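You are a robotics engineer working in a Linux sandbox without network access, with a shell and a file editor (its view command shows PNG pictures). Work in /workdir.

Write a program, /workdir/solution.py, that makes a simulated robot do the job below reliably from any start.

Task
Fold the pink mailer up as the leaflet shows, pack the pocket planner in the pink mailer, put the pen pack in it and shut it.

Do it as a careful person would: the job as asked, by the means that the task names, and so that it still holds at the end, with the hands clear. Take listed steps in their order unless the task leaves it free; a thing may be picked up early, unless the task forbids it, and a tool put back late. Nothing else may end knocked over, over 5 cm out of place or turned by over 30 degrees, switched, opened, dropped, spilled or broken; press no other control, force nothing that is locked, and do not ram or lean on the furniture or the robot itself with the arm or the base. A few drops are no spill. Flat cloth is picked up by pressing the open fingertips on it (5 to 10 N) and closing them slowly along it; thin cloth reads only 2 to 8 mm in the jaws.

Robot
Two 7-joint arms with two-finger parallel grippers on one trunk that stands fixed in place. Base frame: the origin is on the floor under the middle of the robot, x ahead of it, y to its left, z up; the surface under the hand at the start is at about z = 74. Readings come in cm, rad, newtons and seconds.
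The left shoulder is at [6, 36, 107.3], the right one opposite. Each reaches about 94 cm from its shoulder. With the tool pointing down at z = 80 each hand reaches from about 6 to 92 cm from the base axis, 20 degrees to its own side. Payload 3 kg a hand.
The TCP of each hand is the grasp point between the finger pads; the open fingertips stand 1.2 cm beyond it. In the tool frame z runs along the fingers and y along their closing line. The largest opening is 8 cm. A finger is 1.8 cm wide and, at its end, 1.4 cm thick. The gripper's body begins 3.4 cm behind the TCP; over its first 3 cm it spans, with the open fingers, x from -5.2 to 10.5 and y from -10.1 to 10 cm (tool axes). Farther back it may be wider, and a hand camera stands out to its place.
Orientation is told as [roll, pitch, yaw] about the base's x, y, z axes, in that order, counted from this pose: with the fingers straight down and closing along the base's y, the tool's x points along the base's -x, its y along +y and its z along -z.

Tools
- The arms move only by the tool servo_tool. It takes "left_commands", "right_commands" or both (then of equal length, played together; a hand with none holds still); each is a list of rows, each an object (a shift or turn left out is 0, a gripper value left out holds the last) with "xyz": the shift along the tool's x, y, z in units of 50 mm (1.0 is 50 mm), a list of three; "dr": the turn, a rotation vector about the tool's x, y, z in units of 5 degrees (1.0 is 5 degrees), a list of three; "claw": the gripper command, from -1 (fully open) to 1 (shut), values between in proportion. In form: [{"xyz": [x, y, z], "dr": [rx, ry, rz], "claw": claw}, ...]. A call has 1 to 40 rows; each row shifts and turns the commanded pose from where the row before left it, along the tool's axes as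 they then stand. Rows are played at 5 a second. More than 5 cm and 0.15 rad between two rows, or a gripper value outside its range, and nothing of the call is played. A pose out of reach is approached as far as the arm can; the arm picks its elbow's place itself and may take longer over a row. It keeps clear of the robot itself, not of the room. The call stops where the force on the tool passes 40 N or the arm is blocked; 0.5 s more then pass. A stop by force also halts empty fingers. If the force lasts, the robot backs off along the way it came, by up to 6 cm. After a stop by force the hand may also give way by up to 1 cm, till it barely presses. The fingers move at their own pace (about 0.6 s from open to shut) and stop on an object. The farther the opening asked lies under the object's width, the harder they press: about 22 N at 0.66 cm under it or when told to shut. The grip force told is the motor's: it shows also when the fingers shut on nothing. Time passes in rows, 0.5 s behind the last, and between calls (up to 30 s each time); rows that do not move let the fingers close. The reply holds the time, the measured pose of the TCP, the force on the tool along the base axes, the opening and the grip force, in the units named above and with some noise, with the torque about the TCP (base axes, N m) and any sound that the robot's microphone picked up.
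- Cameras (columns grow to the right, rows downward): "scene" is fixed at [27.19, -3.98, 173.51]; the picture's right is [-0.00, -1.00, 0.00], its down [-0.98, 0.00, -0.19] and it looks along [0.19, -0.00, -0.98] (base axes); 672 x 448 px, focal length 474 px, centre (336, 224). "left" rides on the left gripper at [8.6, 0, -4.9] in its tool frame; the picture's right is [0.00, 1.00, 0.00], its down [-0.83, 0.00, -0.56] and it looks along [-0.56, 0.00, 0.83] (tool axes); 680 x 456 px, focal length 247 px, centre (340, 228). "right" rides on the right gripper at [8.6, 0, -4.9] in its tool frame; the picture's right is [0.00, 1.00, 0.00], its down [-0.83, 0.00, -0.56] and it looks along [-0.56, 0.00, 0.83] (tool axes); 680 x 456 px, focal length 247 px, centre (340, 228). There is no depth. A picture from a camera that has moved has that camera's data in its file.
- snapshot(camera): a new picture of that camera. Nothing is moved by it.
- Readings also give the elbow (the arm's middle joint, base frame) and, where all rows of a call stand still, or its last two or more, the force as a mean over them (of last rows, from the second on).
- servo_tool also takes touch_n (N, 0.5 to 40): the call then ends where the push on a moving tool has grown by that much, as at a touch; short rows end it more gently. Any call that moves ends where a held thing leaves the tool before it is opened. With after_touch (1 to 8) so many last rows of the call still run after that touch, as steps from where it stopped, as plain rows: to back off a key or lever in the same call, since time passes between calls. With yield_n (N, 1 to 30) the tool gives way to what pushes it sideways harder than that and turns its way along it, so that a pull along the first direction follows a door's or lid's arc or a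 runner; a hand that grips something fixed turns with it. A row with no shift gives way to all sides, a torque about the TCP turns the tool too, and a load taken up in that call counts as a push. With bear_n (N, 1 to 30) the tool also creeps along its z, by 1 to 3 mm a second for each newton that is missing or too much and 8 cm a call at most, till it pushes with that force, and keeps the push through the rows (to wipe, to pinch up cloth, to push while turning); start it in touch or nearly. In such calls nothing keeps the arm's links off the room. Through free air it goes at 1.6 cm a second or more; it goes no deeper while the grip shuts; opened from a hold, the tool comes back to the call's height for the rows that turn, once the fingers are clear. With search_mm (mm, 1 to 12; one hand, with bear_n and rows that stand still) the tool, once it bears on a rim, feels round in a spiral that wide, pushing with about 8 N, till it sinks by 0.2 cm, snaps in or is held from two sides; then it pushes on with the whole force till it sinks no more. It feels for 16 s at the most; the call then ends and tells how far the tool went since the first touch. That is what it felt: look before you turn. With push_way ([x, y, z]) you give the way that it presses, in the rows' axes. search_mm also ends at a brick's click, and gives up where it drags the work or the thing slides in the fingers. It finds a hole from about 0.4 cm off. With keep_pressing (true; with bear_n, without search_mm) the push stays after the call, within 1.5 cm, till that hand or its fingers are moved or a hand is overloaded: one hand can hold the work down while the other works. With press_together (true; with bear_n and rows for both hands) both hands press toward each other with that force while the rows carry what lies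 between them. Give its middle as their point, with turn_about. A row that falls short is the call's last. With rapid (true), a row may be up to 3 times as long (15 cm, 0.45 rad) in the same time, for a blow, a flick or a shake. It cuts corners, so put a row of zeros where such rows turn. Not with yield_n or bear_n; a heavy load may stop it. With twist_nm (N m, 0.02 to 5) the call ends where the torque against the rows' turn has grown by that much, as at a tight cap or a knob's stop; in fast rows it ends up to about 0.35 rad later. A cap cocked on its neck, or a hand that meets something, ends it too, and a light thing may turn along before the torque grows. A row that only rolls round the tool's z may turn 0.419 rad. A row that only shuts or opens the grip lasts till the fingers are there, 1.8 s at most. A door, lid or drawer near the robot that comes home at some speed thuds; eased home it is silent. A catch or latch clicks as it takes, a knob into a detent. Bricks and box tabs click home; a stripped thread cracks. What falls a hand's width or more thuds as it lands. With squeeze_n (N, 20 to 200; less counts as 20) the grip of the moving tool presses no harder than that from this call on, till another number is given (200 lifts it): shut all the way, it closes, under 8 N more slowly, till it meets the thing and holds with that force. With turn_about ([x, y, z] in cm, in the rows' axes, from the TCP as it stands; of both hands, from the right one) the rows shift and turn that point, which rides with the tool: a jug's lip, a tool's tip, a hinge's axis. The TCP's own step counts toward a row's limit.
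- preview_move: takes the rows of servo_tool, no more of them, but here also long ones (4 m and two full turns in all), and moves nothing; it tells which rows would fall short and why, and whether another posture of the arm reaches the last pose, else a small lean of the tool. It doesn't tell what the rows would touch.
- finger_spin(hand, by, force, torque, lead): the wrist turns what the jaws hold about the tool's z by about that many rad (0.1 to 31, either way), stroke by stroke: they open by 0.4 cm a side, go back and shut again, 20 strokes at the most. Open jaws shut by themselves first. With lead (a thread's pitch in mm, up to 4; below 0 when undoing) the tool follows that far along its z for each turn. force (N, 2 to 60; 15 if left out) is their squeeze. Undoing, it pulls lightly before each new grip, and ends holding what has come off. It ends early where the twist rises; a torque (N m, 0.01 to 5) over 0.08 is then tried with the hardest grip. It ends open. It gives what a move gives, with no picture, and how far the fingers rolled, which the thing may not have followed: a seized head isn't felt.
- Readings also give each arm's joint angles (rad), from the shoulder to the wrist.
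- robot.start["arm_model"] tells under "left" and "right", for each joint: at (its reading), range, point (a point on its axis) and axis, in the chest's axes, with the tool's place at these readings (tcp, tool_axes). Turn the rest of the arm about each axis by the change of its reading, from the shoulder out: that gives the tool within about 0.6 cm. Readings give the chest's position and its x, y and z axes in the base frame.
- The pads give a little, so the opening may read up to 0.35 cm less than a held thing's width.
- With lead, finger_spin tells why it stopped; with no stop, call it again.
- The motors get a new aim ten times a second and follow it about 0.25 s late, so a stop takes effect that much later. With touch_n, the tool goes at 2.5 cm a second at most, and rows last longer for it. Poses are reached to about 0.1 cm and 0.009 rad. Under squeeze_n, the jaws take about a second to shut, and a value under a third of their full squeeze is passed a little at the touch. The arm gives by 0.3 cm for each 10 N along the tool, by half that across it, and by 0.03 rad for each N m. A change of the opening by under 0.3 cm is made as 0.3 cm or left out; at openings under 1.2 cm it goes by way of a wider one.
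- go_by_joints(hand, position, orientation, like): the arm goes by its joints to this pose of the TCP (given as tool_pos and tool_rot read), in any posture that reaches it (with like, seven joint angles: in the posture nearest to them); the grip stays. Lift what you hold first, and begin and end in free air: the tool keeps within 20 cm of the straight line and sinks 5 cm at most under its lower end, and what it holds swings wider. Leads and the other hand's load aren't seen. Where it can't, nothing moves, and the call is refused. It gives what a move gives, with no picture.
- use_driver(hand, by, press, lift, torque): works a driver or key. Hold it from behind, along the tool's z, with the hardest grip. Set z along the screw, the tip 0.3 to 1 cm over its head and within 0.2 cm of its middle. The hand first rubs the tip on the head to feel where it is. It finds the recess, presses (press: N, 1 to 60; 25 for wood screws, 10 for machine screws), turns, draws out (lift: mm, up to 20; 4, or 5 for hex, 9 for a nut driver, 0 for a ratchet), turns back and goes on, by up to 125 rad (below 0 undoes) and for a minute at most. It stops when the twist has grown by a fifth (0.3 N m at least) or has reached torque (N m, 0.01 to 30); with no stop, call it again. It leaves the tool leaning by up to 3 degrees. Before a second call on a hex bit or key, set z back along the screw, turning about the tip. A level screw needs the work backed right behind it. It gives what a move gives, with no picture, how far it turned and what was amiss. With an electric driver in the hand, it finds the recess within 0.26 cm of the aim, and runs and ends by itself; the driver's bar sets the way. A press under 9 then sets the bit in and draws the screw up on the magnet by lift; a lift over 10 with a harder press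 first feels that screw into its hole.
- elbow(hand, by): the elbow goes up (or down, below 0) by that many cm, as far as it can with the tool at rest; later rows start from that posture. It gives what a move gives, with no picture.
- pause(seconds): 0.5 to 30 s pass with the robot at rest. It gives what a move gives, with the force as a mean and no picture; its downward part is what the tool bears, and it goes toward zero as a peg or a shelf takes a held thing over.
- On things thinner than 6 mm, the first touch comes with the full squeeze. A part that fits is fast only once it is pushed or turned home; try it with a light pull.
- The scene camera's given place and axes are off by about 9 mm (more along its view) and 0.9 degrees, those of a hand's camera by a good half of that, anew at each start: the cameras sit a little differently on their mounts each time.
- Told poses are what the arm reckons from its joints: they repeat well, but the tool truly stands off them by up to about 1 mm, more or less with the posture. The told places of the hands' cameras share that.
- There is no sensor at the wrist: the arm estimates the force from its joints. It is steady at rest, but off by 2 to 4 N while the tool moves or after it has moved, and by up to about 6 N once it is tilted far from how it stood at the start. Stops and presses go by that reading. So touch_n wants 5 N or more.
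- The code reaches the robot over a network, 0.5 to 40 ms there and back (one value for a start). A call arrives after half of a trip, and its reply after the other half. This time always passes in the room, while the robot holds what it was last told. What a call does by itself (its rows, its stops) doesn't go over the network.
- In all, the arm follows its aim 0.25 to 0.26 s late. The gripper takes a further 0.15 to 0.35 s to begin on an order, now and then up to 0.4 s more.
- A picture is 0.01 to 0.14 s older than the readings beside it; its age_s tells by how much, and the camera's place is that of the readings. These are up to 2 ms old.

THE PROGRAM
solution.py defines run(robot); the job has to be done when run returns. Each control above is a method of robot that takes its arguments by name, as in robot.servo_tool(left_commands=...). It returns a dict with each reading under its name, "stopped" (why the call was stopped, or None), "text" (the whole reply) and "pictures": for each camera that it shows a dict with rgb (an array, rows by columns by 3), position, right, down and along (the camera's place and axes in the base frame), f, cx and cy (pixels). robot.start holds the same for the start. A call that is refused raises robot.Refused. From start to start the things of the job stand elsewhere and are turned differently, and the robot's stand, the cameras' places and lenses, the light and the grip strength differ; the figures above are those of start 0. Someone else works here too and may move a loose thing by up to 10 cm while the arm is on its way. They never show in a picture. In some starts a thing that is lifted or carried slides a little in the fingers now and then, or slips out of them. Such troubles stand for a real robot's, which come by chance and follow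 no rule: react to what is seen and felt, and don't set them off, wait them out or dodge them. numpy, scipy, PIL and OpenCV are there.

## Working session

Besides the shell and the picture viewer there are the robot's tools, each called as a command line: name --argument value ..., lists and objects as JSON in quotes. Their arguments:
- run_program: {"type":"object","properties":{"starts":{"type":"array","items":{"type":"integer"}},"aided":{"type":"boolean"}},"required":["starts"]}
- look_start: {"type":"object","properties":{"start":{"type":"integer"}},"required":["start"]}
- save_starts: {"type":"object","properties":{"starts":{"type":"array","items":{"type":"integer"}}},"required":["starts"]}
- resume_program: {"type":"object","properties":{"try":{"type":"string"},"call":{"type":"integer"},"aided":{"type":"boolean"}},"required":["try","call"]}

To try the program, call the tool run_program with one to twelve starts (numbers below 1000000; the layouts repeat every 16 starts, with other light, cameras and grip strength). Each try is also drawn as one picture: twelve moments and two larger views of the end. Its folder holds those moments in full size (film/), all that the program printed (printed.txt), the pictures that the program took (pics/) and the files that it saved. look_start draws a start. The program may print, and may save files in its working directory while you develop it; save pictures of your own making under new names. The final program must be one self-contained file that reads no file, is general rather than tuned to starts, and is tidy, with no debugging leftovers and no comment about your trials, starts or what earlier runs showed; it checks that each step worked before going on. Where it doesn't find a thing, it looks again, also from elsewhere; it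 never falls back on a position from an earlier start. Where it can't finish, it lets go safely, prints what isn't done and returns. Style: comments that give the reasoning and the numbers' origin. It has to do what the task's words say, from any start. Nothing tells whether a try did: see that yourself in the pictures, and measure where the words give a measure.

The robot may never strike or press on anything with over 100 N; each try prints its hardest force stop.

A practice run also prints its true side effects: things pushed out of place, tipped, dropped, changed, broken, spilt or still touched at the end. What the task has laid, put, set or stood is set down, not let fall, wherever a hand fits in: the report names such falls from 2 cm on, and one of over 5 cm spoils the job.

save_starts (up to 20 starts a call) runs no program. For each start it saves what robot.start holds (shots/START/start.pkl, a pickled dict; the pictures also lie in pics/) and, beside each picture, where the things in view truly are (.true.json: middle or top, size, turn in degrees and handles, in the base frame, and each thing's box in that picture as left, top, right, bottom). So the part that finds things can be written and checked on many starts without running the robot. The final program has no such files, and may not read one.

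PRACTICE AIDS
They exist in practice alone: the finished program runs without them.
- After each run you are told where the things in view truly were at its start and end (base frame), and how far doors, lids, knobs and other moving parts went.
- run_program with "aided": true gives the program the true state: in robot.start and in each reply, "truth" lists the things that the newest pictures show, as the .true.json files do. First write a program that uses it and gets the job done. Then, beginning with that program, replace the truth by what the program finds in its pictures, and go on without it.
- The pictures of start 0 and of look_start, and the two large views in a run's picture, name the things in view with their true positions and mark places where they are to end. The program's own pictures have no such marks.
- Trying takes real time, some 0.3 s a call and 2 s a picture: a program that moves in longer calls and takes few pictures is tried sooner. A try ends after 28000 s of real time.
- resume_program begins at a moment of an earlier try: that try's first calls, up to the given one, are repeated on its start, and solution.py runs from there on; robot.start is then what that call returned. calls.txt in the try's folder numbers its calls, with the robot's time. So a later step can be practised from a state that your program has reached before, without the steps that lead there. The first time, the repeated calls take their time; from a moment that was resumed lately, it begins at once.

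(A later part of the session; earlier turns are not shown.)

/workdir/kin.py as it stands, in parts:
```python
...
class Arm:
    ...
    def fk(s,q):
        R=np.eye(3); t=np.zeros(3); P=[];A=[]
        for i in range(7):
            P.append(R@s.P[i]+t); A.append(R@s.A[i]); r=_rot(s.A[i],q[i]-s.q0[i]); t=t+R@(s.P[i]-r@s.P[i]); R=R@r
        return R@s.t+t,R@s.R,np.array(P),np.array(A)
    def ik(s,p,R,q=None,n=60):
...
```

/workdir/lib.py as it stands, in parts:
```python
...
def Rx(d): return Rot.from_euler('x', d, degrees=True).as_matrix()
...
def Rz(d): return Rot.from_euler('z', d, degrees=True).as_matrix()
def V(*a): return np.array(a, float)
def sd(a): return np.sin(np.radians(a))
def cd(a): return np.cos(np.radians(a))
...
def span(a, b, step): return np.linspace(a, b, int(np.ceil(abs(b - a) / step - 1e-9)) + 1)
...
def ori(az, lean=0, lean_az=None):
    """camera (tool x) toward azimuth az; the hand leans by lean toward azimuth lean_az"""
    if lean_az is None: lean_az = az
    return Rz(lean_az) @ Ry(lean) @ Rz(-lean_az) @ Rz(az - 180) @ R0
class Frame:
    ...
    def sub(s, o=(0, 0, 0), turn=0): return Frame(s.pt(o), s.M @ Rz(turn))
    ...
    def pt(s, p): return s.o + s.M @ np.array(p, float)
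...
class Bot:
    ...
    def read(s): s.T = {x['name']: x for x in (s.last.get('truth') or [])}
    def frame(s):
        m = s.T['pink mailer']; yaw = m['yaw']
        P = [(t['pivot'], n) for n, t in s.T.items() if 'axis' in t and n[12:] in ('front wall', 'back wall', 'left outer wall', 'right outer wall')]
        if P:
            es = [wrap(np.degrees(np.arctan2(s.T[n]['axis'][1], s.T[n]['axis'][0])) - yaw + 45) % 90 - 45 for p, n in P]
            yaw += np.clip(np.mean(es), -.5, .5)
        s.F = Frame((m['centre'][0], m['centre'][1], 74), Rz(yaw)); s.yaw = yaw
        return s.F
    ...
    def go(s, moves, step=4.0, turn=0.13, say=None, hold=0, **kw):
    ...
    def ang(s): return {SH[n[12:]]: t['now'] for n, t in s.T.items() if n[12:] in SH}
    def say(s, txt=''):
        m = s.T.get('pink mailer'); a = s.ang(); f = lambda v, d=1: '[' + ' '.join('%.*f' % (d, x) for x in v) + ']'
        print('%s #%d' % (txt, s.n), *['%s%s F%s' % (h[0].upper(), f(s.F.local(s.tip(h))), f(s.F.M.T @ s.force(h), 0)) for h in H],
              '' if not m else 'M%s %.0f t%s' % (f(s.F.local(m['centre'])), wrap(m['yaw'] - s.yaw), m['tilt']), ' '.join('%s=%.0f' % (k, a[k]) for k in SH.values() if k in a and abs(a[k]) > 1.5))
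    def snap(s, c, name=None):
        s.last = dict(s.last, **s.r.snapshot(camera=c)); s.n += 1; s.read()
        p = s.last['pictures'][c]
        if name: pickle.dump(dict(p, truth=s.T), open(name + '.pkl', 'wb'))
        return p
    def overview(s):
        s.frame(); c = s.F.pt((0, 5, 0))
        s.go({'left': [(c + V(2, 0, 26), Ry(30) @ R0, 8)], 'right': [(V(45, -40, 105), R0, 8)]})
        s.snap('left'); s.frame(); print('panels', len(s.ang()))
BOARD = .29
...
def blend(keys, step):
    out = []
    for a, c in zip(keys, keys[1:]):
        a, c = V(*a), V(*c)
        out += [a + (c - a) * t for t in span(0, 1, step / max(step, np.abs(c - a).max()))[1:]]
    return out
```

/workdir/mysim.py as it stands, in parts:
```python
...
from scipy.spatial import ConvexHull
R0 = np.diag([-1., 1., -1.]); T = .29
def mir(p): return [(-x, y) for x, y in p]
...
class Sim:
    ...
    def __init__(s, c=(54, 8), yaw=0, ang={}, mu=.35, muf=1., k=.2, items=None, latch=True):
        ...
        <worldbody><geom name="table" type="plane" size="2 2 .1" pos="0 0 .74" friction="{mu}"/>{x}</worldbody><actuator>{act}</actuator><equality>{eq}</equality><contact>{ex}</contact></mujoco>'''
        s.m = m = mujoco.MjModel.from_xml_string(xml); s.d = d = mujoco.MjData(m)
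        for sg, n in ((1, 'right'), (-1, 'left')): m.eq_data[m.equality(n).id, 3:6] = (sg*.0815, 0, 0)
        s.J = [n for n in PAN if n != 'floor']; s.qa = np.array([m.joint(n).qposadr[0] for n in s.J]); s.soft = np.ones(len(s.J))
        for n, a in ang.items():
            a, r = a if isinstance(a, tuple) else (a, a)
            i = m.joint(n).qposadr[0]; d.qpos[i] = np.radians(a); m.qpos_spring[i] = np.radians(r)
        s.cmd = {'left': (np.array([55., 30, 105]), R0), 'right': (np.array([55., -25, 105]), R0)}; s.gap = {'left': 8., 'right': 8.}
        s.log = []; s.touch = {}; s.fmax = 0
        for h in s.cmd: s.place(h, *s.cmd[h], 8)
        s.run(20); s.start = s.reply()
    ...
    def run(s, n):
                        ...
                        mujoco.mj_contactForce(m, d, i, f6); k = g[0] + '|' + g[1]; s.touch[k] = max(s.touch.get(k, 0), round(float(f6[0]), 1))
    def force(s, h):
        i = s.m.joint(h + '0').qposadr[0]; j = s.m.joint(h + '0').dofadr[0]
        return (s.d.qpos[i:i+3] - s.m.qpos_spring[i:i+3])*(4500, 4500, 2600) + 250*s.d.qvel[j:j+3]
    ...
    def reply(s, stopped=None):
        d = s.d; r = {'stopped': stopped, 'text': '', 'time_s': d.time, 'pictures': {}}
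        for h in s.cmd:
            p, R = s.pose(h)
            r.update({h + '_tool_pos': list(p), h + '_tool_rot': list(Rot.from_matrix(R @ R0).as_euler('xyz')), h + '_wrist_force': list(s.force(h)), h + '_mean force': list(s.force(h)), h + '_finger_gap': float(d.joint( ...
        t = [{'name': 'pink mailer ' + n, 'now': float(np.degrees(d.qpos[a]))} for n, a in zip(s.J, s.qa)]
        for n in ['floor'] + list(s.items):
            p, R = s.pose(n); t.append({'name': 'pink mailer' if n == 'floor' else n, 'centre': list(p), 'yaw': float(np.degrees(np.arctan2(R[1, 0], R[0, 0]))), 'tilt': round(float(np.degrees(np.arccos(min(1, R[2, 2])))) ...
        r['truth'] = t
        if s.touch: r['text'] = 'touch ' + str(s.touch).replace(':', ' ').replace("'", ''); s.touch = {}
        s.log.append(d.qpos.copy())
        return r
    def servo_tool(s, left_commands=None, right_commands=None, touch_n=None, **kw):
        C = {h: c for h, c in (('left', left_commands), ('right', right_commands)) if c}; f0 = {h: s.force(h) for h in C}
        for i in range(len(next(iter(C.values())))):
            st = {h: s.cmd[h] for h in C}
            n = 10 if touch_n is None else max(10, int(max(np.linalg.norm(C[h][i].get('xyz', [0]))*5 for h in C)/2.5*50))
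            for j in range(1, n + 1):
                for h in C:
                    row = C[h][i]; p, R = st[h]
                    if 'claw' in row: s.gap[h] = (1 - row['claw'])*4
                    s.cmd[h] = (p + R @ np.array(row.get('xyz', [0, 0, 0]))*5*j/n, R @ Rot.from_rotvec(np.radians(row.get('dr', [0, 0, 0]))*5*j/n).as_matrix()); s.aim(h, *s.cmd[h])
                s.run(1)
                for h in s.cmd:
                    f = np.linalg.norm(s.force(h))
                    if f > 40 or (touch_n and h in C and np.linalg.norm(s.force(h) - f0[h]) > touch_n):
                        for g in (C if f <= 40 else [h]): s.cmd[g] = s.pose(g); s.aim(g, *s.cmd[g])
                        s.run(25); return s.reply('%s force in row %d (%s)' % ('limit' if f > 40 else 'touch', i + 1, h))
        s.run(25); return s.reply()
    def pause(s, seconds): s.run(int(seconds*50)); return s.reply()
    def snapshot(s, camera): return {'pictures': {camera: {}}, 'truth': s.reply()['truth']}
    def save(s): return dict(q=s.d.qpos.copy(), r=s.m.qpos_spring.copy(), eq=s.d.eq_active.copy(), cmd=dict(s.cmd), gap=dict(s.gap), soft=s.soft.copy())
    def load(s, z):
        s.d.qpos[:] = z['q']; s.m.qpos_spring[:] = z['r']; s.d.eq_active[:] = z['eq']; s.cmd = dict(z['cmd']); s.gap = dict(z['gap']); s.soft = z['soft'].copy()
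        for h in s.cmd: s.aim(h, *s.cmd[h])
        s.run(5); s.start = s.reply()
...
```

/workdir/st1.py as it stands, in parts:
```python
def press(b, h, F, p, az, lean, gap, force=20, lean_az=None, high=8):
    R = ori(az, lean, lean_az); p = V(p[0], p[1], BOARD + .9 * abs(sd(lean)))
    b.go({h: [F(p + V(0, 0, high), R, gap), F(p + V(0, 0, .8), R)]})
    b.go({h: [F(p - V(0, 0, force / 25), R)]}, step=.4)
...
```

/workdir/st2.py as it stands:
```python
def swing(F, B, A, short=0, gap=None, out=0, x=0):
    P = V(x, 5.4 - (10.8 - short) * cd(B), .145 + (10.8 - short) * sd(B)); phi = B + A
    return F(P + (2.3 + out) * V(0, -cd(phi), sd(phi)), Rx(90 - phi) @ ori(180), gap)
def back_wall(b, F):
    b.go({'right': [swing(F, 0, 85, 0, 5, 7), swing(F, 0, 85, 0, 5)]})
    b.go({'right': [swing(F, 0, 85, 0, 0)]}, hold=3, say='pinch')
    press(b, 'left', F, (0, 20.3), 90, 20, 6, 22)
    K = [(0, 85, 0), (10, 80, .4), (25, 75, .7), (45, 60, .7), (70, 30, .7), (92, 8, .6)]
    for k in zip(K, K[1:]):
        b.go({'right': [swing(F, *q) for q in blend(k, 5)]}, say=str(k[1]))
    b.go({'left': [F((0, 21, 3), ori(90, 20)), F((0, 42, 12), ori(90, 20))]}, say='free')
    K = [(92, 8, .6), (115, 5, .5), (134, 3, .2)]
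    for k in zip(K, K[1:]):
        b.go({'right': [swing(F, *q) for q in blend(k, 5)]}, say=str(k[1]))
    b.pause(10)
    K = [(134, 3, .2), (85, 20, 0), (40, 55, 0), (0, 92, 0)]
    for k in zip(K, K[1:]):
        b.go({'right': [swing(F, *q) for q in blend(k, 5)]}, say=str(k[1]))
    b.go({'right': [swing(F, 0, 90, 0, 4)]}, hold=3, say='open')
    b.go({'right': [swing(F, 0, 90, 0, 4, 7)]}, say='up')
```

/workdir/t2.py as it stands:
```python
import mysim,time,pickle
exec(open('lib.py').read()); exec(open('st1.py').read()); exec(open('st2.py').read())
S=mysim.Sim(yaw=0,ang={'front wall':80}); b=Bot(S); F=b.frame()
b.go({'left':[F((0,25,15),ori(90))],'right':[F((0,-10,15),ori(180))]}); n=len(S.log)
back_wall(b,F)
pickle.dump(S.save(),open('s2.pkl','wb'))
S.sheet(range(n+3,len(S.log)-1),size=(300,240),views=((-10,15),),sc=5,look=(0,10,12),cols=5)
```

```bash
cd /workdir; cat > fit2.py <<'E'
import pickle,numpy as np
np.set_printoptions(precision=1,suppress=True,linewidth=200)
S=pickle.load(open('meet2.pkl','rb'))
def line(p,R,P):
    z=R[:,2]; T=[('h%d'%h,p-(h-1.23)*z) for h in range(0,23,2)]
    a=p-20.7*z
    T+=[('w%d'%i,a+(P[5]-a)*i/3) for i in (1,2,3)]+[('f%d'%i,P[5]+(P[3]-P[5])*i/8) for i in range(1,9)]
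    return T
res={}
for pl,Rl,p,R,PL,PR in S:
    best=min((np.linalg.norm(a-b),*sorted((ka,kb))) for ka,a in line(pl,Rl,PL) for kb,b in line(p,R,PR))
    res.setdefault(best[1:],[]).append(best[0])
for k,v in sorted(res.items()):
    if len(v)>2: print(k,len(v),np.percentile(v,[0,25,50,75,100]))
E
python fit2.py; python -c "
import pickle
D=pickle.load(open('/workdir/runs/030_start1/meet.pkl','rb'))
for o in D[::60]: print(o['pl'],o['ql'],o['Rl'].round(1).tolist())
"
```

```text
('h0', 'h0') 60 [ 0.4  3.1  7.4 10.6 18.2]
('h0', 'h10') 19 [ 2.9  7.5  9.9 12.2 14.5]
('h0', 'h12') 7 [ 7.6 10.7 12.3 13.9 14.4]
('h0', 'h2') 64 [ 0.4  4.4  7.6 11.  19.5]
('h0', 'h4') 54 [ 0.4  4.2  7.7 11.5 17.5]
('h0', 'h6') 50 [ 2.   6.8  9.6 12.2 18.3]
('h0', 'h8') 22 [ 2.   7.9  8.8 11.5 19.8]
('h20', 'h22') 3 [ 8.9  9.   9.1 10.6 12.2]
('h22', 'h22') 5 [ 8.6  8.8 14.9 17.2 18.6]
[48.    7.97 90.04] [0.41, 0.15, 0.175, 2.379, -0.049, 0.614, 0.625] [[-1.0, -0.0, 0.0], [-0.0, 1.0, 0.0], [-0.0, 0.0, -1.0]]
[47.98  8.01 89.97] [0.086, 0.134, 0.478, 2.47, 0.579, 0.433, -1.539] [[0.0, 1.0, -0.0], [0.9, -0.0, -0.3], [-0.3, 0.0, -0.9]]
[48.01  8.01 89.99] [0.168, 0.129, 0.391, 2.468, 0.815, 0.447, -0.175] [[-1.0, 0.0, 0.0], [0.0, 0.9, -0.4], [0.0, -0.4, -0.9]]
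[47.98  8.01 89.99] [0.188, 0.133, 0.337, 2.459, 1.155, 0.522, 1.072] [[0.0, -1.0, 0.0], [-0.8, -0.0, -0.6], [0.6, -0.0, -0.8]]
[48.01  8.01 89.95] [0.173, 0.133, 0.393, 2.459, 0.408, 0.454, -0.593] [[-0.7, 0.7, -0.0], [0.7, 0.7, -0.3], [-0.2, -0.2, -1.0]]
[48.03  8.04 89.96] [0.218, 0.161, 0.363, 2.379, -0.101, 0.618, -0.915] [[0.0, 1.0, 0.0], [1.0, -0.0, 0.0], [0.0, 0.0, -1.0]]
```

```bash
cd /workdir; cat >> fit2.py <<'E'
print()
for lo in (8,12,16):
    res={}
    f=lambda T:[t for t in T if t[0][0]!='h' or int(t[0][1:])>=lo]
    al=[]
    for pl,Rl,p,R,PL,PR in S:
        best=min((np.linalg.norm(a-b),*sorted((ka,kb))) for ka,a in f(line(pl,Rl,PL)) for kb,b in f(line(p,R,PR)))
        res.setdefault(best[1:],[]).append(best[0]); al.append(best[0])
    print(lo,np.percentile(al,[0,10,25,50,75,90,100]))
for i in range(0,297,13):
    pl,Rl,p,R,PL,PR=S[i]; print(Rl.T@(p-pl),'z',Rl.T@R[:,2],'x',Rl.T@R[:,0],'world',p-pl)
E
python fit2.py | sed -n '11,$p'
```

```text
8 [ 4.3  7.2  9.1 12.2 14.7 17.1 22.2]
12 [ 6.5  8.7 10.9 14.2 16.3 18.4 23.5]
16 [ 8.1  9.8 12.7 15.8 18.  20.2 25.9]
[-6.7 -6.7 -0.3] z [-0. -0.  1.] x [ 1. -0.  0.] world [ 6.7 -6.7  0.3]
[ 1.1 -8.4 -5. ] z [-0.   0.6  0.8] x [ 0.1  0.8 -0.6] world [-1.1 -8.4  5. ]
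[-0.2 -3.5  2.5] z [-0.2  0.5  0.8] x [ 0.3 -0.8  0.5] world [ 0.2 -3.5 -2.5]
[ -0.2 -12.5   2.5] z [-0. -0.  1.] x [0.1 1.  0. ] world [  0.2 -12.5  -2.6]
[-0.7 -2.4 -6.8] z [0.4 0.5 0.8] x [ 0.4 -0.8  0.4] world [ 0.7 -2.4  6.8]
[-2.7 -1.9  4.5] z [0.7 0.1 0.7] x [ 0.1 -1.   0. ] world [-1.9 -4.1 -3.3]
[-6.4  1.6 -5.4] z [ 0.6 -0.4  0.7] x [-0.8 -0.6  0.2] world [ 1.6 -4.2  7.3]
[-3.4 -0.4 -8.4] z [ 0.6 -0.6  0.5] x [-0.6  0.1  0.8] world [-0.4 -0.3  9.1]
[ -3.5 -12.4   4.4] z [0.  0.3 0.9] x [ 0.2  0.9 -0.3] world [  3.5 -13.    1.3]
[-0.2 -1.4 -1.9] z [0.2 0.5 0.8] x [ 0.2 -0.8  0.5] world [ 0.2 -0.5  2.3]
[-4.4 -2.7  5.5] z [-0.1  0.6  0.8] x [ 0.3 -0.7  0.6] world [ 4.4 -4.8 -3.8]
[  7.7 -11.1   5.3] z [0.  0.3 1. ] x [-0.2 -0.9  0.3] world [ -7.7 -12.3  -0.1]
[ 0.1 -0.4  4.1] z [-0.7  0.2  0.7] x [-0.   1.  -0.2] world [ 0.4 -2.5 -3.3]
[2.3 0.9 2.6] z [-0.9 -0.2  0.3] x [-0.4  0.2 -0.9] world [-0.9 -3.4 -0.9]
[ 1.8 -0.8  5.1] z [-0.6  0.   0.8] x [0.6 0.6 0.4] world [ 0.8 -4.4 -3.2]
[-6.3 -1.5  5.2] z [0.2 0.  1. ] x [ 0.9 -0.5 -0.1] world [ 3.4 -6.7 -3.6]
[-2.9 -5.3 -1.4] z [0.2 0.3 0.9] x [ 1.  -0.1 -0.2] world [-1.7 -5.2  2.9]
[ -4.8 -17.8  -6.4] z [0.2 0.2 1. ] x [ 0.3  0.9 -0.2] world [ -9.3 -13.7  10.4]
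[ -5.6 -14.3  -6. ] z [0.2 0.2 1. ] x [ 0.5  0.8 -0.2] world [ -6.2 -12.    9.5]
[-16.7 -13.6   0.6] z [-0.1 -0.1  1. ] x [1.  0.2 0.1] world [-13.6 -16.6  -0.7]
[-5.5  5.1 -8.3] z [0.5 0.2 0.9] x [-0.8  0.5  0.3] world [ 5.1 -5.5  8.3]
[-7.8  7.   4.2] z [ 0. -0.  1.] x [ 0.7 -0.7 -0. ] world [ 7.  -7.8 -4.2]
[ -8.4  -1.2 -11.9] z [0.7 0.  0.7] x [ 0.2 -1.  -0.2] world [-1.3 -8.4 11.9]
```

```bash
cd /workdir; cat > fit3.py <<'E'
import pickle,numpy as np, mysim
np.set_printoptions(precision=1,suppress=True,linewidth=200)
S=pickle.load(open('meet2.pkl','rb'))
from scipy.spatial import ConvexHull
def pts(v):
    v=np.array(v); h=ConvexHull(v); out=[]
    for t in h.simplices:
        for a in np.linspace(0,1,9):
            for b in np.linspace(0,1-a,max(1,int(9*(1-a)))): out.append(v[t[0]]*a+v[t[1]]*b+v[t[2]]*(1-a-b))
    return np.unique(np.round(np.array(out)*2)/2,axis=0)
parts={k:pts(v) for k,v in mysim.HAND.items() if k!='wrist'}
def line(p,R,P):
    z=R[:,2]; T=[('h%d'%h,p-(h-1.23)*z) for h in range(14,23,2)]
    a=p-20.7*z
    return T+[('w%d'%i,a+(P[5]-a)*i/3) for i in (1,2,3)]+[('f%d'%i,P[5]+(P[3]-P[5])*i/8) for i in range(1,9)]
res={}; al=[]
for pl,Rl,p,R,PL,PR in S:
    c=[(np.linalg.norm(a-b)-9.2,*sorted((ka,kb))) for ka,a in line(pl,Rl,PL) for kb,b in line(p,R,PR)]
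    for (p1,R1,P1),(p2,R2,P2) in (((pl,Rl,PL),(p,R,PR)),((p,R,PR),(pl,Rl,PL))):
        c+=[(np.linalg.norm(v@R2.T+p2-a,axis=1).min()-4.6,k,ka) for ka,a in line(p1,R1,P1) for k,v in parts.items()]
    best=min(c); res.setdefault(best[1:],[]).append(best[0]); al.append(best[0])
print(np.percentile(al,[0,10,25,50,75,90,100]))
for k,v in sorted(res.items()):
    if len(v)>2: print(k,len(v),np.percentile(v,[0,25,50,75,100]))
E
python fit3.py
```

```text
[-4.4 -3.  -1.9 -0.5  2.4  4.7  8.9]
('body', 'h14') 120 [-4.1 -2.4 -1.3  2.3  7.7]
('body', 'h16') 17 [-1.  -0.6 -0.3  0.1  3.7]
('body', 'h18') 14 [-0.9 -0.6 -0.3  0.6  3.9]
('body', 'h20') 5 [-0.7 -0.6 -0.4 -0.   4. ]
('body', 'h22') 3 [-1.  -0.8 -0.6 -0.5 -0.4]
('body', 'w3') 6 [3.1 4.6 5.6 6.5 7.1]
('box', 'h14') 33 [-3.2 -1.9 -0.5  1.8  5.3]
('box', 'h16') 6 [-1.   0.3  1.7  3.4  5. ]
('box', 'h18') 3 [0.  1.5 3.  4.1 5.2]
('cam', 'h14') 60 [-4.3 -2.4 -0.9  2.6  8.9]
('cam', 'h16') 13 [-4.4 -0.5  0.3  1.1  4. ]
('cam', 'h18') 4 [-1.  -0.9 -0.9 -0.8 -0.8]
('cam', 'h20') 3 [-1.1 -1.1 -1.  -0.6 -0.2]
('cam', 'w3') 3 [2.9 4.3 5.7 6.  6.2]
```

```bash
cd /workdir; cat > fit4.py <<'E'
import pickle,re,numpy as np, mysim, itertools
from kin import *
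np.set_printoptions(precision=1,suppress=True,linewidth=200)
exec(open('fit3.py').read().split('def line')[0].split('S=pickle')[1].split('\n',1)[1])
D=pickle.load(open('runs/030_start1/meet.pkl','rb')); S=[]; AR=Arm('right'); AL=Arm('left')
for o in D:
    m=re.search(r'\(row (\d+): the arm would meet the other arm; short by ([\d.]+)',o['t'])
    if not m or int(m[1])<4: continue
    p=o['end']+(34-(int(m[1])-2)+.5)*o['d']; q,e=AR.ik(p,o['R'])
    S.append((AL.fk(np.array(o['ql'])),AR.fk(q)))
def balls(K,bump,side):
    p,R,P,A=K; z=R[:,2]; a=p-20.7*z; u=(P[3]-P[5])/39.3; n=A[5]*side
    T=[(p-(h-1.23)*z,4.4) for h in (16,19,22,25,27)]+[(p+R@(bump[0]*k,bump[1]*k,-12.8),2.3) for k in (3,6.3)]+[((a+P[5])/2,4.4),(P[5],4.8)]
    T+=[(P[5]+n*k,4.6) for k in (4,8.4)]+[(P[5]+n*9.5+u*k,3.3) for k in (5,10)]+[(P[5]+n*7+u*15,3.5)]+[(P[5]+u*k,5.5) for k in (21,26,32,39)]
    return np.array([t[0] for t in T]),np.array([t[1] for t in T])
hand=np.vstack(list(parts.values()))[::3]
from scipy.spatial.distance import cdist
for bump in ((0,1),(0,-1),(1,0),(-1,0)):
  for sl,sr in itertools.product((1,-1),(1,-1)):
    al=[]
    for KL,KR in S:
        (cl,rl),(cr,rr)=balls(KL,bump,sl),balls(KR,bump,sr)
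        al.append(min((cdist(cl,cr)-rl[:,None]-rr).min(),(cdist(hand@KL[1].T+KL[0],cr)-rr).min(),(cdist(hand@KR[1].T+KR[0],cl)-rl).min()))
    print(bump,sl,sr,np.percentile(al,[0,10,25,50,75,90,100]))
E
python fit4.py
```

```text
(0, 1) 1 1 [-4.1 -2.  -1.2 -0.1  2.9  5.1  9.1]
(0, 1) 1 -1 [-4.1 -2.  -1.2 -0.1  3.   5.2  9.2]
(0, 1) -1 1 [-6.2 -3.  -1.6 -0.4  0.3  0.8  4.6]
(0, 1) -1 -1 [-4.5 -2.  -1.2 -0.2  0.5  2.6  8.1]
(0, -1) 1 1 [-4.1 -2.  -1.3 -0.2  1.9  4.1  8.1]
(0, -1) 1 -1 [-4.1 -2.  -1.3 -0.2  2.   4.3  8.1]
(0, -1) -1 1 [-6.2 -2.9 -1.6 -0.5  0.3  0.8  4. ]
(0, -1) -1 -1 [-4.5 -2.  -1.3 -0.2  0.5  2.2  8. ]
(1, 0) 1 1 [-4.1 -1.9 -1.2 -0.2  1.9  4.9  8.6]
(1, 0) 1 -1 [-4.1 -1.8 -1.2 -0.2  2.2  5.   8.6]
(1, 0) -1 1 [-6.2 -3.  -1.6 -0.5  0.3  0.8  4. ]
(1, 0) -1 -1 [-4.5 -1.9 -1.2 -0.3  0.5  1.6  8.1]
(-1, 0) 1 1 [-4.6 -2.5 -1.6 -0.5  2.1  4.5  8.1]
(-1, 0) 1 -1 [-4.6 -2.5 -1.6 -0.5  2.1  4.5  8.1]
(-1, 0) -1 1 [-6.2 -3.1 -1.8 -0.7  0.2  0.8  4.6]
(-1, 0) -1 -1 [-4.6 -2.5 -1.6 -0.6  0.5  1.8  6.8]
```

```bash
cd /workdir; cat >> kin.py <<'E'
from scipy.spatial.distance import cdist
def balls(K,side):
    p,R,P,A=K; z=R[:,2]; a=p-20.7*z; u=(P[3]-P[5])/39.3; n=A[5]*side
    T=[(p-(h-1.23)*z,4.4) for h in (17,19,22,25,27)]+[((a+P[5])/2,4.4),(P[5],4.8)]
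    T+=[(P[5]+n*k,4.6) for k in (4,8.4)]+[(P[5]+n*9.5+u*k,3.3) for k in (5,10)]+[(P[5]+n*7+u*15,3.5)]+[(P[5]+u*k,5.5) for k in (21,26,32,39)]
    return np.array([t[0] for t in T]),np.array([t[1] for t in T])
def _grid(x,y,h): return [(a,b,1.23-c) for a in x for b in y for c in h]
HP=np.array(_grid((-2,2),np.linspace(-10,10,11),(5,8,11))+_grid((-5.2,),(-1.8,1.8),(5.7,7.5,9.4))+_grid((8,10.8),(-1.4,1.4),(5.9,8.7))+_grid((4,6),(0,),(9,11))+_grid((-1,1),(-3,0,3),(0,2.5))+_grid((-3.2,3.2),(-3.2,3.2),(13,)))
def clearance(KL,KR):
    (cl,rl),(cr,rr)=balls(KL,-1),balls(KR,1); hl,hr=HP@KL[1].T+KL[0],HP@KR[1].T+KR[0]
    return min((cdist(cl,cr)-rl[:,None]-rr).min(),(cdist(hl,cr)-rr).min(),(cdist(hr,cl)-rl).min()),cdist(hl,hr).min(),min((cl[:,2]-rl).min(),(cr[:,2]-rr).min())-74
E
python - <<'E'
s=open('/workdir/mysim.py').read()
s=s.replace("R0 = np.diag([-1., 1., -1.]); T = .29","import kin\nR0 = np.diag([-1., 1., -1.]); T = .29")
s=s.replace("        s.log = []; s.touch = {}; s.fmax = 0\n","        s.log = []; s.touch = {}; s.fmax = 0; s.arm = {h: kin.Arm(h) for h in s.cmd}; s.q = {h: s.arm[h].q0 for h in s.cmd}; s.warn = {}\n")
s=s.replace("    def force(s, h):","""    def ghost(s):
        K = {}
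        def worst(k, v): s.warn[k] = min(s.warn.get(k, 99), round(float(v), 1))
        for h in s.cmd:
            s.q[h], e = s.arm[h].ik(*s.cmd[h], s.q[h]); K[h] = s.arm[h].fk(s.q[h])
            if e > .003: worst(h + ' unreached', -e*30)
            m = np.minimum(s.q[h] - s.arm[h].lim[:, 0], s.arm[h].lim[:, 1] - s.q[h]); m[3] = min(m[3], s.q[h][3] - .6)
            if m.min() < .1: worst('%s j%d' % (h, m.argmin() + 1), m.min())
        a, hh, t = kin.clearance(K['left'], K['right'])
        if a < 2.5: worst('arms', a)
        if hh < 2: worst('hands', hh)
        if t < 2: worst('arm-table', t)
    def force(s, h):""")
s=s.replace("        s.log.append(d.qpos.copy())","        if s.warn: r['text'] += ' WARN ' + str(s.warn).replace(':', '').replace(\"'\", ''); s.warn = {}\n        s.log.append(d.qpos.copy())")
s=s.replace("        s.run(25); return s.reply()\n    def pause","            s.ghost()\n        s.run(25); return s.reply()\n    def pause")
s=s.replace("soft=s.soft.copy())","soft=s.soft.copy(), jq=dict(s.q))").replace("s.soft = z['soft'].copy()","s.soft = z['soft'].copy(); s.q = dict(z['jq'])")
open('/workdir/mysim.py','w').write(s)
E
sed -i 's/mysim.Sim(yaw=0,/mysim.Sim(yaw=6,/; s/^S.sheet.*//' t2.py; time python t2.py | grep -A1 WARN | cut -c1-120
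```

```text
  NOTE 9  WARN {arms -0.2}
(70, 30, 0.7) #9 L[0.0 20.4 0.6] F[0 6 23] R[0.0 2.2 12.3] F[0 -7 11] M[0.0 3.5 5.1] 0 t67 F=40 B=67
  NOTE 10  WARN {arms -1.9}
(92, 8, 0.6) #10 L[0.0 20.4 0.6] F[0 6 23] R[0.0 6.1 13.2] F[0 -2 16] M[0.0 5.6 5.5] -0 t91 F=9 B=91
  NOTE 11  WARN {arms -0.7}
free #11 L[-0.0 42.0 12.0] F[0 0 0] R[0.0 6.1 13.2] F[0 -2 16] M[-0.0 5.6 5.5] -0 t91 F=9 B=91
  NOTE 12  WARN {right j4 -0.1}
(115, 5, 0.5) #12 L[0.0 42.0 12.0] F[-0 0 0] R[0.0 11.0 12.0] F[0 4 15] M[-0.0 7.7 5.1] -0 t113 F=7 B=113
  NOTE 13  WARN {right unreached -5.8, right j4 -0.4}
(134, 3, 0.2) #13 L[0.0 42.0 12.0] F[-0 0 0] R[-0.0 14.5 10.0] F[-0 3 17] M[-0.0 9.2 4.5] -0 t132 F=7 B=128 L=4
  NOTE 15  WARN {right unreached -4.6, right j4 -0.5}
(85, 20, 0) #15 L[0.0 42.0 12.0] F[-0 0 0] R[-0.0 5.1 13.1] F[-0 0 -0] M[-0.0 5.2 5.7] -0 t82 F=23 B=80 L=2
  NOTE 16  WARN {right unreached -7.2, right j4 -0.5}
(40, 55, 0) #16 L[0.0 42.0 12.0] F[-0 0 0] R[0.0 -2.7 9.5] F[0 -1 2] M[-0.0 1.2 3.8] 0 t42 F=53 B=71 L=-3
  NOTE 17  WARN {right unreached -8.4, right j4 -0.5}
(0, 92, 0) #17 L[0.0 42.0 12.0] F[-0 0 0] R[-0.0 -5.3 2.5] F[-0 -1 1] M[-0.0 0.0 0.3] -0 t1 F=90 B=75
  NOTE 18 touch {front wall|right mid-1  0.1} WARN {right unreached -8.7, right j4 -0.5}
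open #18 L[0.0 42.0 12.0] F[-0 0 0] R[-0.0 -5.4 2.4] F[-0 -0 -0] M[0.0 0.8 0.4] -0 t2 F=53 B=74
  NOTE 19  WARN {right unreached -8.9, right j4 -0.5}
up #19 L[0.0 42.0 12.0] F[-0 0 0] R[-0.0 -5.4 9.4] F[-0 0 0] M[0.0 0.7 0.2] -0 t0 F=52 B=72 L=-3
real	0m7.650s
user	0m7.758s
sys	0m0.069s
```

```bash
cd /workdir; sed -i 's/s.lim=np.array(m\[.range.\]);/s.lim=np.array(m["range"]); s.lim[3,0]=.55;/' kin.py; sed -i 's/; m\[3\] = min(m\[3\], s.q\[h\]\[3\] - .6)//' mysim.py
cat > st2.py <<'E'
def swing(F, B, A, short=0, gap=None, out=0, x=0):
    P = V(x, 5.4 - (10.8 - short) * cd(B), .145 + (10.8 - short) * sd(B)); phi = B + A
    return F(P + (2.3 + out) * V(0, -cd(phi), sd(phi)), Rx(90 - phi) @ ori(0), gap)
def back_wall(b, F, grab=True):
    if grab:
        b.go({'left': [swing(F, 0, 85, 0, 5, 7), swing(F, 0, 85, 0, 5)]})
        b.go({'left': [swing(F, 0, 85, 0, 0)]}, hold=3, say='pinch')
    press(b, 'right', F, (0, 20.3), 90, 20, 6, 22)
    K = [(0, 85, 0), (10, 80, .4), (25, 75, .7), (45, 55, .7), (70, 25, .7), (92, 5, .6)]
    for k in zip(K, K[1:]):
        b.go({'left': [swing(F, *q) for q in blend(k, 5)]}, say=str(k[1]))
    b.go({'right': [F((0, 21, 3), ori(90, 20)), F((0, 45, 14), ori(90, 20))]}, say='free')
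    K = [(92, 5, .6), (115, 0, .5), (133, -5, .3)]
    for k in zip(K, K[1:]):
        b.go({'left': [swing(F, *q) for q in blend(k, 5)]}, say=str(k[1]))
    b.pause(10)
    K = [(133, -5, .3), (85, 20, 0), (40, 55, 0), (0, 92, 0)]
    for k in zip(K, K[1:]):
        b.go({'left': [swing(F, *q) for q in blend(k, 5)]}, say=str(k[1]))
    b.go({'left': [swing(F, 0, 90, 0, 4)]}, hold=3, say='open')
    b.go({'left': [swing(F, 0, 90, 0, 4, 7)]}, say='up')
E
cat > t2.py <<'E'
import mysim,time,pickle
exec(open('lib.py').read()); exec(open('st1.py').read()); exec(open('st2.py').read())
S=mysim.Sim(c=(52,22),yaw=180,ang={'front wall':80}); b=Bot(S); F=b.frame()
b.go({'right':[F((0,25,15),ori(90))],'left':[F((0,-10,15),ori(0))]}); n=len(S.log)
back_wall(b,F)
pickle.dump(S.save(),open('s2.pkl','wb'))
E
python t2.py | cut -c1-130
```

```text
pinch #3 L[-0.0 -5.6 2.4] F[-0 -0 -0] R[-0.0 25.0 15.0] F[0 0 -0] M[-0.0 -0.0 0.1] 0 t0 F=85
(10, 80, 0.4) #6 L[0.0 -5.1 4.3] F[0 -11 1] R[0.0 20.4 0.6] F[0 4 23] M[0.0 0.2 1.1] -0 t10 F=81 B=10
(25, 75, 0.7) #7 L[-0.0 -3.6 6.9] F[-0 -12 5] R[0.0 20.4 0.6] F[0 6 23] M[-0.0 0.6 2.4] -0 t25 F=80 B=24
(45, 55, 0.7) #8 L[-0.0 -1.6 9.8] F[-0 -9 7] R[0.0 20.4 0.6] F[0 6 23] M[-0.0 1.6 3.9] -0 t44 F=62 B=43
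(70, 25, 0.7) #9 L[-0.0 2.0 12.4] F[-0 -7 13] R[0.0 20.4 0.6] F[0 6 23] M[-0.0 3.5 5.2] -0 t68 F=32 B=68
(92, 5, 0.6) #10 L[-0.0 6.0 13.2] F[-0 -2 15] R[0.0 20.4 0.6] F[0 6 23] M[-0.0 5.6 5.5] -0 t91 F=6 B=91
free #11 L[-0.0 6.0 13.1] F[-0 -1 13] R[-0.0 45.0 14.0] F[-0 0 0] M[-0.0 5.6 5.5] -0 t91 F=6 B=91
(115, 0, 0.5) #12 L[0.0 10.8 12.0] F[0 2 10] R[-0.0 45.0 14.0] F[-0 0 0] M[0.0 7.7 5.1] -0 t114 B=114
(133, -5, 0.3) #13 L[-0.0 14.0 10.2] F[-0 2 14] R[-0.0 45.0 14.0] F[-0 0 0] M[-0.0 9.2 4.6] 0 t132 F=-3 B=128 L=4
(85, 20, 0) #15 L[-0.0 5.1 13.1] F[-0 -0 -0] R[-0.0 45.0 14.0] F[-0 0 0] M[-0.0 4.8 6.2] 0 t89 F=16 B=82 L=6
(40, 55, 0) #16 L[-0.0 -2.7 9.5] F[-0 -1 2] R[-0.0 45.0 14.0] F[-0 0 0] M[-0.0 0.9 4.1] -0 t46 F=49 B=70 L=-3
(0, 92, 0) #17 L[0.0 -5.3 2.5] F[-0 -1 1] R[-0.0 45.0 14.0] F[-0 0 0] M[0.0 0.0 0.6] 0 t5 F=87 B=74
  NOTE 18 touch {front wall|left mid1  0.2}
open #18 L[-0.0 -5.4 2.4] F[-0 -0 -0] R[-0.0 45.0 14.0] F[-0 0 0] M[0.0 0.4 0.7] 0 t6 F=52 B=73
up #19 L[0.0 -5.4 9.4] F[-0 0 0] R[-0.0 45.0 14.0] F[-0 0 0] M[0.0 0.6 1.7] 0 t16 F=50 B=71 L=-3
```

```bash
cd /workdir; cat > e13.py <<'E'
def run(robot):
    b = Bot(robot)
    b.go({'right': [(b.cmd['right'][0] + V(0, -3, 5), b.cmd['right'][1], 8), (V(50, -30, 100), ori(180), 8)], 'left': [(b.cmd['left'][0] + V(0, 0, 5), b.cmd['left'][1], None), (b.cmd['left'][0] + V(0, 0, 15), b.cmd['left'][1], 8)]})
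    b.T = {'pink mailer': {'centre': [54, 7.7], 'yaw': 6}}
    b.overview(); F = b.frame(); b.say('start')
    b.go({'left': [(V(52, 8, 100), ori(90), 8), swing(F, 0, 85, 0, 5, 7), swing(F, 0, 85, 0, 5)]})
    b.go({'left': [swing(F, 0, 85, 0, 0)]}, hold=3, say='pinch')
    p0 = F.pt((0, -5.4, 0)); p1 = V(52, 27.4, 74); way = []
    for t in span(0, 1, .1):
        G = Frame(p0 + (p1 - p0) * t + V(0, 0, 1.5), Rz(b.yaw + (180 - b.yaw) * t)).sub((0, 5.4, 0)); way.append(swing(G, 0, 85))
    F = b.F = Frame((52, 22, 74), Rz(180)); b.yaw = 180
    b.go({'left': way + [swing(F, 0, 85)]}, say='turned')
    b.go({'right': [F((0, 25, 15), ori(90))]}); b.snap('right')
    back_wall(b, F, False)
    b.snap('left'); b.say('end')
E
cat lib.py st1.py st2.py e13.py > solution.py
```

```text
(no output)
```

resume_program --try "014_start1" --call 14 --aided true

```text
start 1: the program ran to its end; ended at 83 s after 25 calls; force stops 0; side effects: none; picture: runs/031_start1/film.png
truly, at the start (base frame, cm): pink mailer middle [54.0, 7.7, 74.1], turned 6.0 degrees; pocket planner middle [54.4, -24.8, 75.2], turned -108.0 degrees; pink mailer inside top [54.0, 8.1, 74.3], turned 6.0 degrees; pen pack middle [63.6, -28.1, 75.2], turned -113.0 degrees; pink mailer back wall middle [53.1, 16.1, 74.1], turned to -0.0 degrees (shut 90.0, open 0.0); pink mailer lid middle [52.2, 24.2, 74.1], turned to -0.0 degrees (shut 90.0, open 0.0); pink mailer left back ear middle [42.3, 14.7, 74.1], turned to 0.0 degrees (shut 90.0, open 0.0); pink mailer right back ear middle [63.9, 17.1, 74.1], turned to 0.0 degrees (shut 90.0, open 0.0); pink mailer left lid wing middle [42.4, 23.2, 74.1], turned to 0.0 degrees (shut 90.0, open 0.0); pink mailer right lid wing middle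 [62.0, 25.3, 74.1], turned to 0.0 degrees (shut 90.0, open 0.0); pink mailer left outer wall middle [42.3, 6.4, 74.1], turned to -0.0 degrees (shut 90.0, open 0.0); pink mailer tuck flap middle [51.3, 32.0, 74.1], turned to -0.0 degrees (shut 90.0, open 0.0); pink mailer right outer wall middle [65.8, 9.1, 74.1], turned to -0.0 degrees (shut 90.0, open 0.0); pink mailer left wall top middle [39.0, 6.1, 74.1], turned to 0.0 degrees (shut 90.0, open 0.0); pink mailer front wall middle [54.9, -0.5, 74.1], turned to 0.0 degrees (shut 90.0, open 0.0); pink mailer right wall top middle [69.0, 9.4, 74.1], turned to 0.0 degrees (shut 90.0, open 0.0)
truly, at the end (base frame, cm): pink mailer middle [54.0, 7.8, 74.2], turned 6.0 degrees; pocket planner middle [54.4, -24.8, 75.2], turned -108.0 degrees; pink mailer inside top [54.0, 8.2, 74.3], turned 6.0 degrees; pen pack middle [63.6, -28.1, 75.2], turned -113.0 degrees; pink mailer lid middle [52.3, 24.2, 74.2], turned to 0.0 degrees (shut 90.0, open 0.0); pink mailer tuck flap middle [51.5, 32.0, 74.2], turned to -0.0 degrees (shut 90.0, open 0.0); pink mailer left lid wing middle [42.5, 23.3, 74.2], turned to 0.0 degrees (shut 90.0, open 0.0); pink mailer right lid wing middle [62.1, 25.3, 74.2], turned to 0.1 degrees (shut 90.0, open 0.0); pink mailer back wall middle [53.2, 16.1, 74.2], turned to -0.1 degrees (shut 90.0, open 0.0); order tray middle [58.9, -26.4, 74.5], turned -110.0 degrees; pink mailer left back ear middle [42.4, 14.8, 74.2], turned to 0.0 degrees (shut 90.0, open 0.0); pink mailer right back ear middle [64.0, 17.1, 74.2], turned to 0.0 degrees (shut 90.0, open 0.0); pink mailer left outer wall middle [42.3, 6.6, 74.2], turned to 0.2 degrees (shut 90.0, open 0.0); pink mailer right outer wall middle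 [65.8, 9.0, 74.2], turned to 0.0 degrees (shut 90.0, open 0.0); pink mailer left wall top middle [39.0, 6.2, 74.2], turned to -0.0 degrees (shut 90.0, open 0.0); pink mailer right wall top middle [69.0, 9.4, 74.2], turned to -0.0 degrees (shut 90.0, open 0.0)
truly, parts that move: pink mailer back wall turns from 90 (shut) to 0 (open) degrees: -0 at the start, -0.1 to -0 on the way, -0.1 at the end; pink mailer lid turns from 90 (shut) to 0 (open) degrees: -0 at the start, -0 to -0 on the way, 0 at the end; pink mailer left back ear turns from 90 (shut) to 0 (open) degrees: 0 at the start, 0 to 0 on the way, 0 at the end; pink mailer right back ear turns from 90 (shut) to 0 (open) degrees: 0 at the start, 0 to 0 on the way, 0 at the end; pink mailer left lid wing turns from 90 (shut) to 0 (open) degrees: 0 at the start, 0 to 0 on the way, 0 at the end; pink mailer right lid wing turns from 90 (shut) to 0 (open) degrees: 0 at the start, 0 to 0.1 on the way, 0.1 at the end; pink mailer left outer wall turns from 90 (shut) to 0 (open) degrees: -0 at the start, -0 to 0.3 on the way, 0.2 at the end; pink mailer tuck flap turns from 90 (shut) to 0 (open) degrees: -0 at the start, -0 to -0 on the way, -0 at the end
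panels 12
start #3 L[1.3 4.7 24.0] F[-1 -1 -2] R[-14.2 -46.3 29.8] F[-1 1 -0] M[0.0 0.0 0.2] 0 t0 F=5
pinch #5 L[0.0 -5.5 1.5] F[-1 -0 -1] R[-14.2 -46.3 29.8] F[-1 0 -1] M[0.0 0.0 0.2] 0 t0 F=5
turned #6 L[0.0 -5.6 1.7] F[0 -1 -1] R[7.4 61.7 29.8] F[2 0 0] M[-2.1 14.2 0.2] -174 t0 
(10, 80, 0.4) #11 L[0.1 -4.9 3.5] F[-1 1 -2] R[-0.1 19.9 0.6] F[3 3 14] M[-2.1 14.2 0.4] -174 t2 F=2
(25, 75, 0.7) #12 L[0.1 -3.4 5.9] F[0 -0 1] R[-0.1 19.9 0.6] F[3 3 14] M[-2.1 14.2 0.4] -174 t2 F=2
(45, 55, 0.7) #13 L[0.0 -1.4 8.7] F[-0 1 -2] R[-0.1 19.9 0.6] F[3 3 14] M[-2.1 14.2 0.4] -174 t2 F=2
(70, 25, 0.7) #14 L[0.0 2.1 11.1] F[-0 0 -0] R[-0.1 19.9 0.6] F[3 3 14] M[-2.1 14.2 0.4] -174 t2 F=2
(92, 5, 0.6) #15 L[0.0 6.0 11.8] F[0 0 -1] R[-0.1 19.9 0.6] F[3 2 14] M[-2.1 14.2 0.4] -174 t2 F=2
free #16 L[-0.0 6.0 11.8] F[1 1 -2] R[0.2 44.5 14.0] F[0 -2 -1] M[-2.0 14.2 0.2] -174 t0 F=4
(115, 0, 0.5) #17 L[-0.0 10.6 10.7] F[-1 -1 0] R[0.2 44.5 14.0] F[0 -0 -1] M[-2.0 14.2 0.2] -174 t0 F=4
(133, -5, 0.3) #18 L[-0.0 13.9 8.8] F[-2 -0 0] R[0.2 44.5 14.0] F[0 -0 -1] M[-2.0 14.2 0.2] -174 t0 F=4
(85, 20, 0) #20 L[-0.0 5.1 12.3] F[-0 0 0] R[0.2 44.6 14.0] F[1 -0 -0] M[-2.0 14.2 0.2] -174 t0 F=4
(40, 55, 0) #21 L[0.1 -2.7 8.5] F[-0 -0 0] R[0.2 44.6 14.0] F[2 -0 -1] M[-2.0 14.2 0.2] -174 t0 
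(0, 92, 0) #22 L[0.1 -5.4 1.6] F[-2 1 -0] R[0.2 44.6 14.0] F[0 -0 -0] M[-2.0 14.2 0.2] -174 t0 
open #23 L[0.0 -5.4 1.6] F[-1 -1 0] R[0.2 44.6 14.0] F[0 -0 -0] M[-2.0 14.2 0.2] -174 t0 
up #24 L[0.1 -5.4 8.6] F[-1 -2 -1] R[0.2 44.6 14.0] F[0 0 -1] M[-2.0 14.2 0.2] -174 t0 
end #25 L[0.1 -5.4 8.6] F[-1 -2 -1] R[0.2 44.6 14.0] F[0 0 -1] M[-2.0 14.2 0.2] -174 t0
```

```bash
cd /workdir; cat > e14.py <<'E'
def tilt_lift(b, h, F, az, N, g1, top=33, t0=-.7):
    def at(lam, g, z, y=0):
        R = Rx(-lam) @ ori(az); s = np.sign(R[1, 1])
        return F((4, -11.15 + 8.5 + y, BOARD + z), R, None, V(0, s * (g / 2 + 1.4), 0))
    g0 = 7.8
    b.go({h: [at(t0, g0, 4, .2)[:2] + (g0,), at(t0, g0, .6, .2)]})
    b.snap(h)
    b.go({h: [at(t0, g0, -N / 24, .2)]}, step=.4, say='press')
    p, R = b.cmd[h]
    b.go({h: [(p, R, g1)]}, hold=3, say='squeeze'); g = b.last[h + '_finger_gap']; print('gap', g, b.last[h + '_grip_force'])
    y = .2 - (g0 - g) / 2
    for l0, l1 in ((0, 5), (5, 12), (12, 22), (22, top)):
        b.go({h: [at(l, g - .5 * (l / 35) ** 2, -N / 24, y) for l in span(l0, l1, 2.5)[1:]]}); print(' a%.0f g%.2f/%.0f f%.0f' % (b.ang().get('F', -99), b.last[h + '_finger_gap'], b.last[h + '_grip_force'], b.force(h)[2]), end='')
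    print()
    p, R = b.cmd[h]
    b.go({h: [(p, R, 8), (p, R, 8), (p + V(0, 0, 2), R, 8), at(0, 8, 6)]}, say='off')
def run(robot):
    b = Bot(robot); b.overview(); F = b.frame()
    for N, g1, top in ((28, 6, 13), (20, 6, 13), (30, 6.6, 13), (28, 5.8, 33)):
        tilt_lift(b, 'left', b.frame(), 180, N, g1, top)
E
cat lib.py st1.py st2.py e14.py > solution.py
cat > t3.py <<'E'
import mysim
exec(open('solution.py').read())
S=mysim.Sim(yaw=6); run(S)
E
python t3.py | cut -c1-140 | tail -7
```

```text
gap 6.3601135524496755 18.556685514829297
  NOTE 34 touch {front wall|left mid-1  6.8}
 a29 g6.26/15 f26  NOTE 35 touch {front wall|left mid-1  5.4}
 a40 g6.03/8 f26  NOTE 36 touch {front wall|left mid-1  1.3}
 a54 g5.77/1 f25 a67 g5.69/4 f26
STOP limit force in row 1 (left)
off #38 L[4.0 -7.1 3.1] F[0 -3 9] R[-14.2 -48.2 29.8] F[-0 -0 -0] M[-0.0 0.1 0.1] 0 t0 F=34
```

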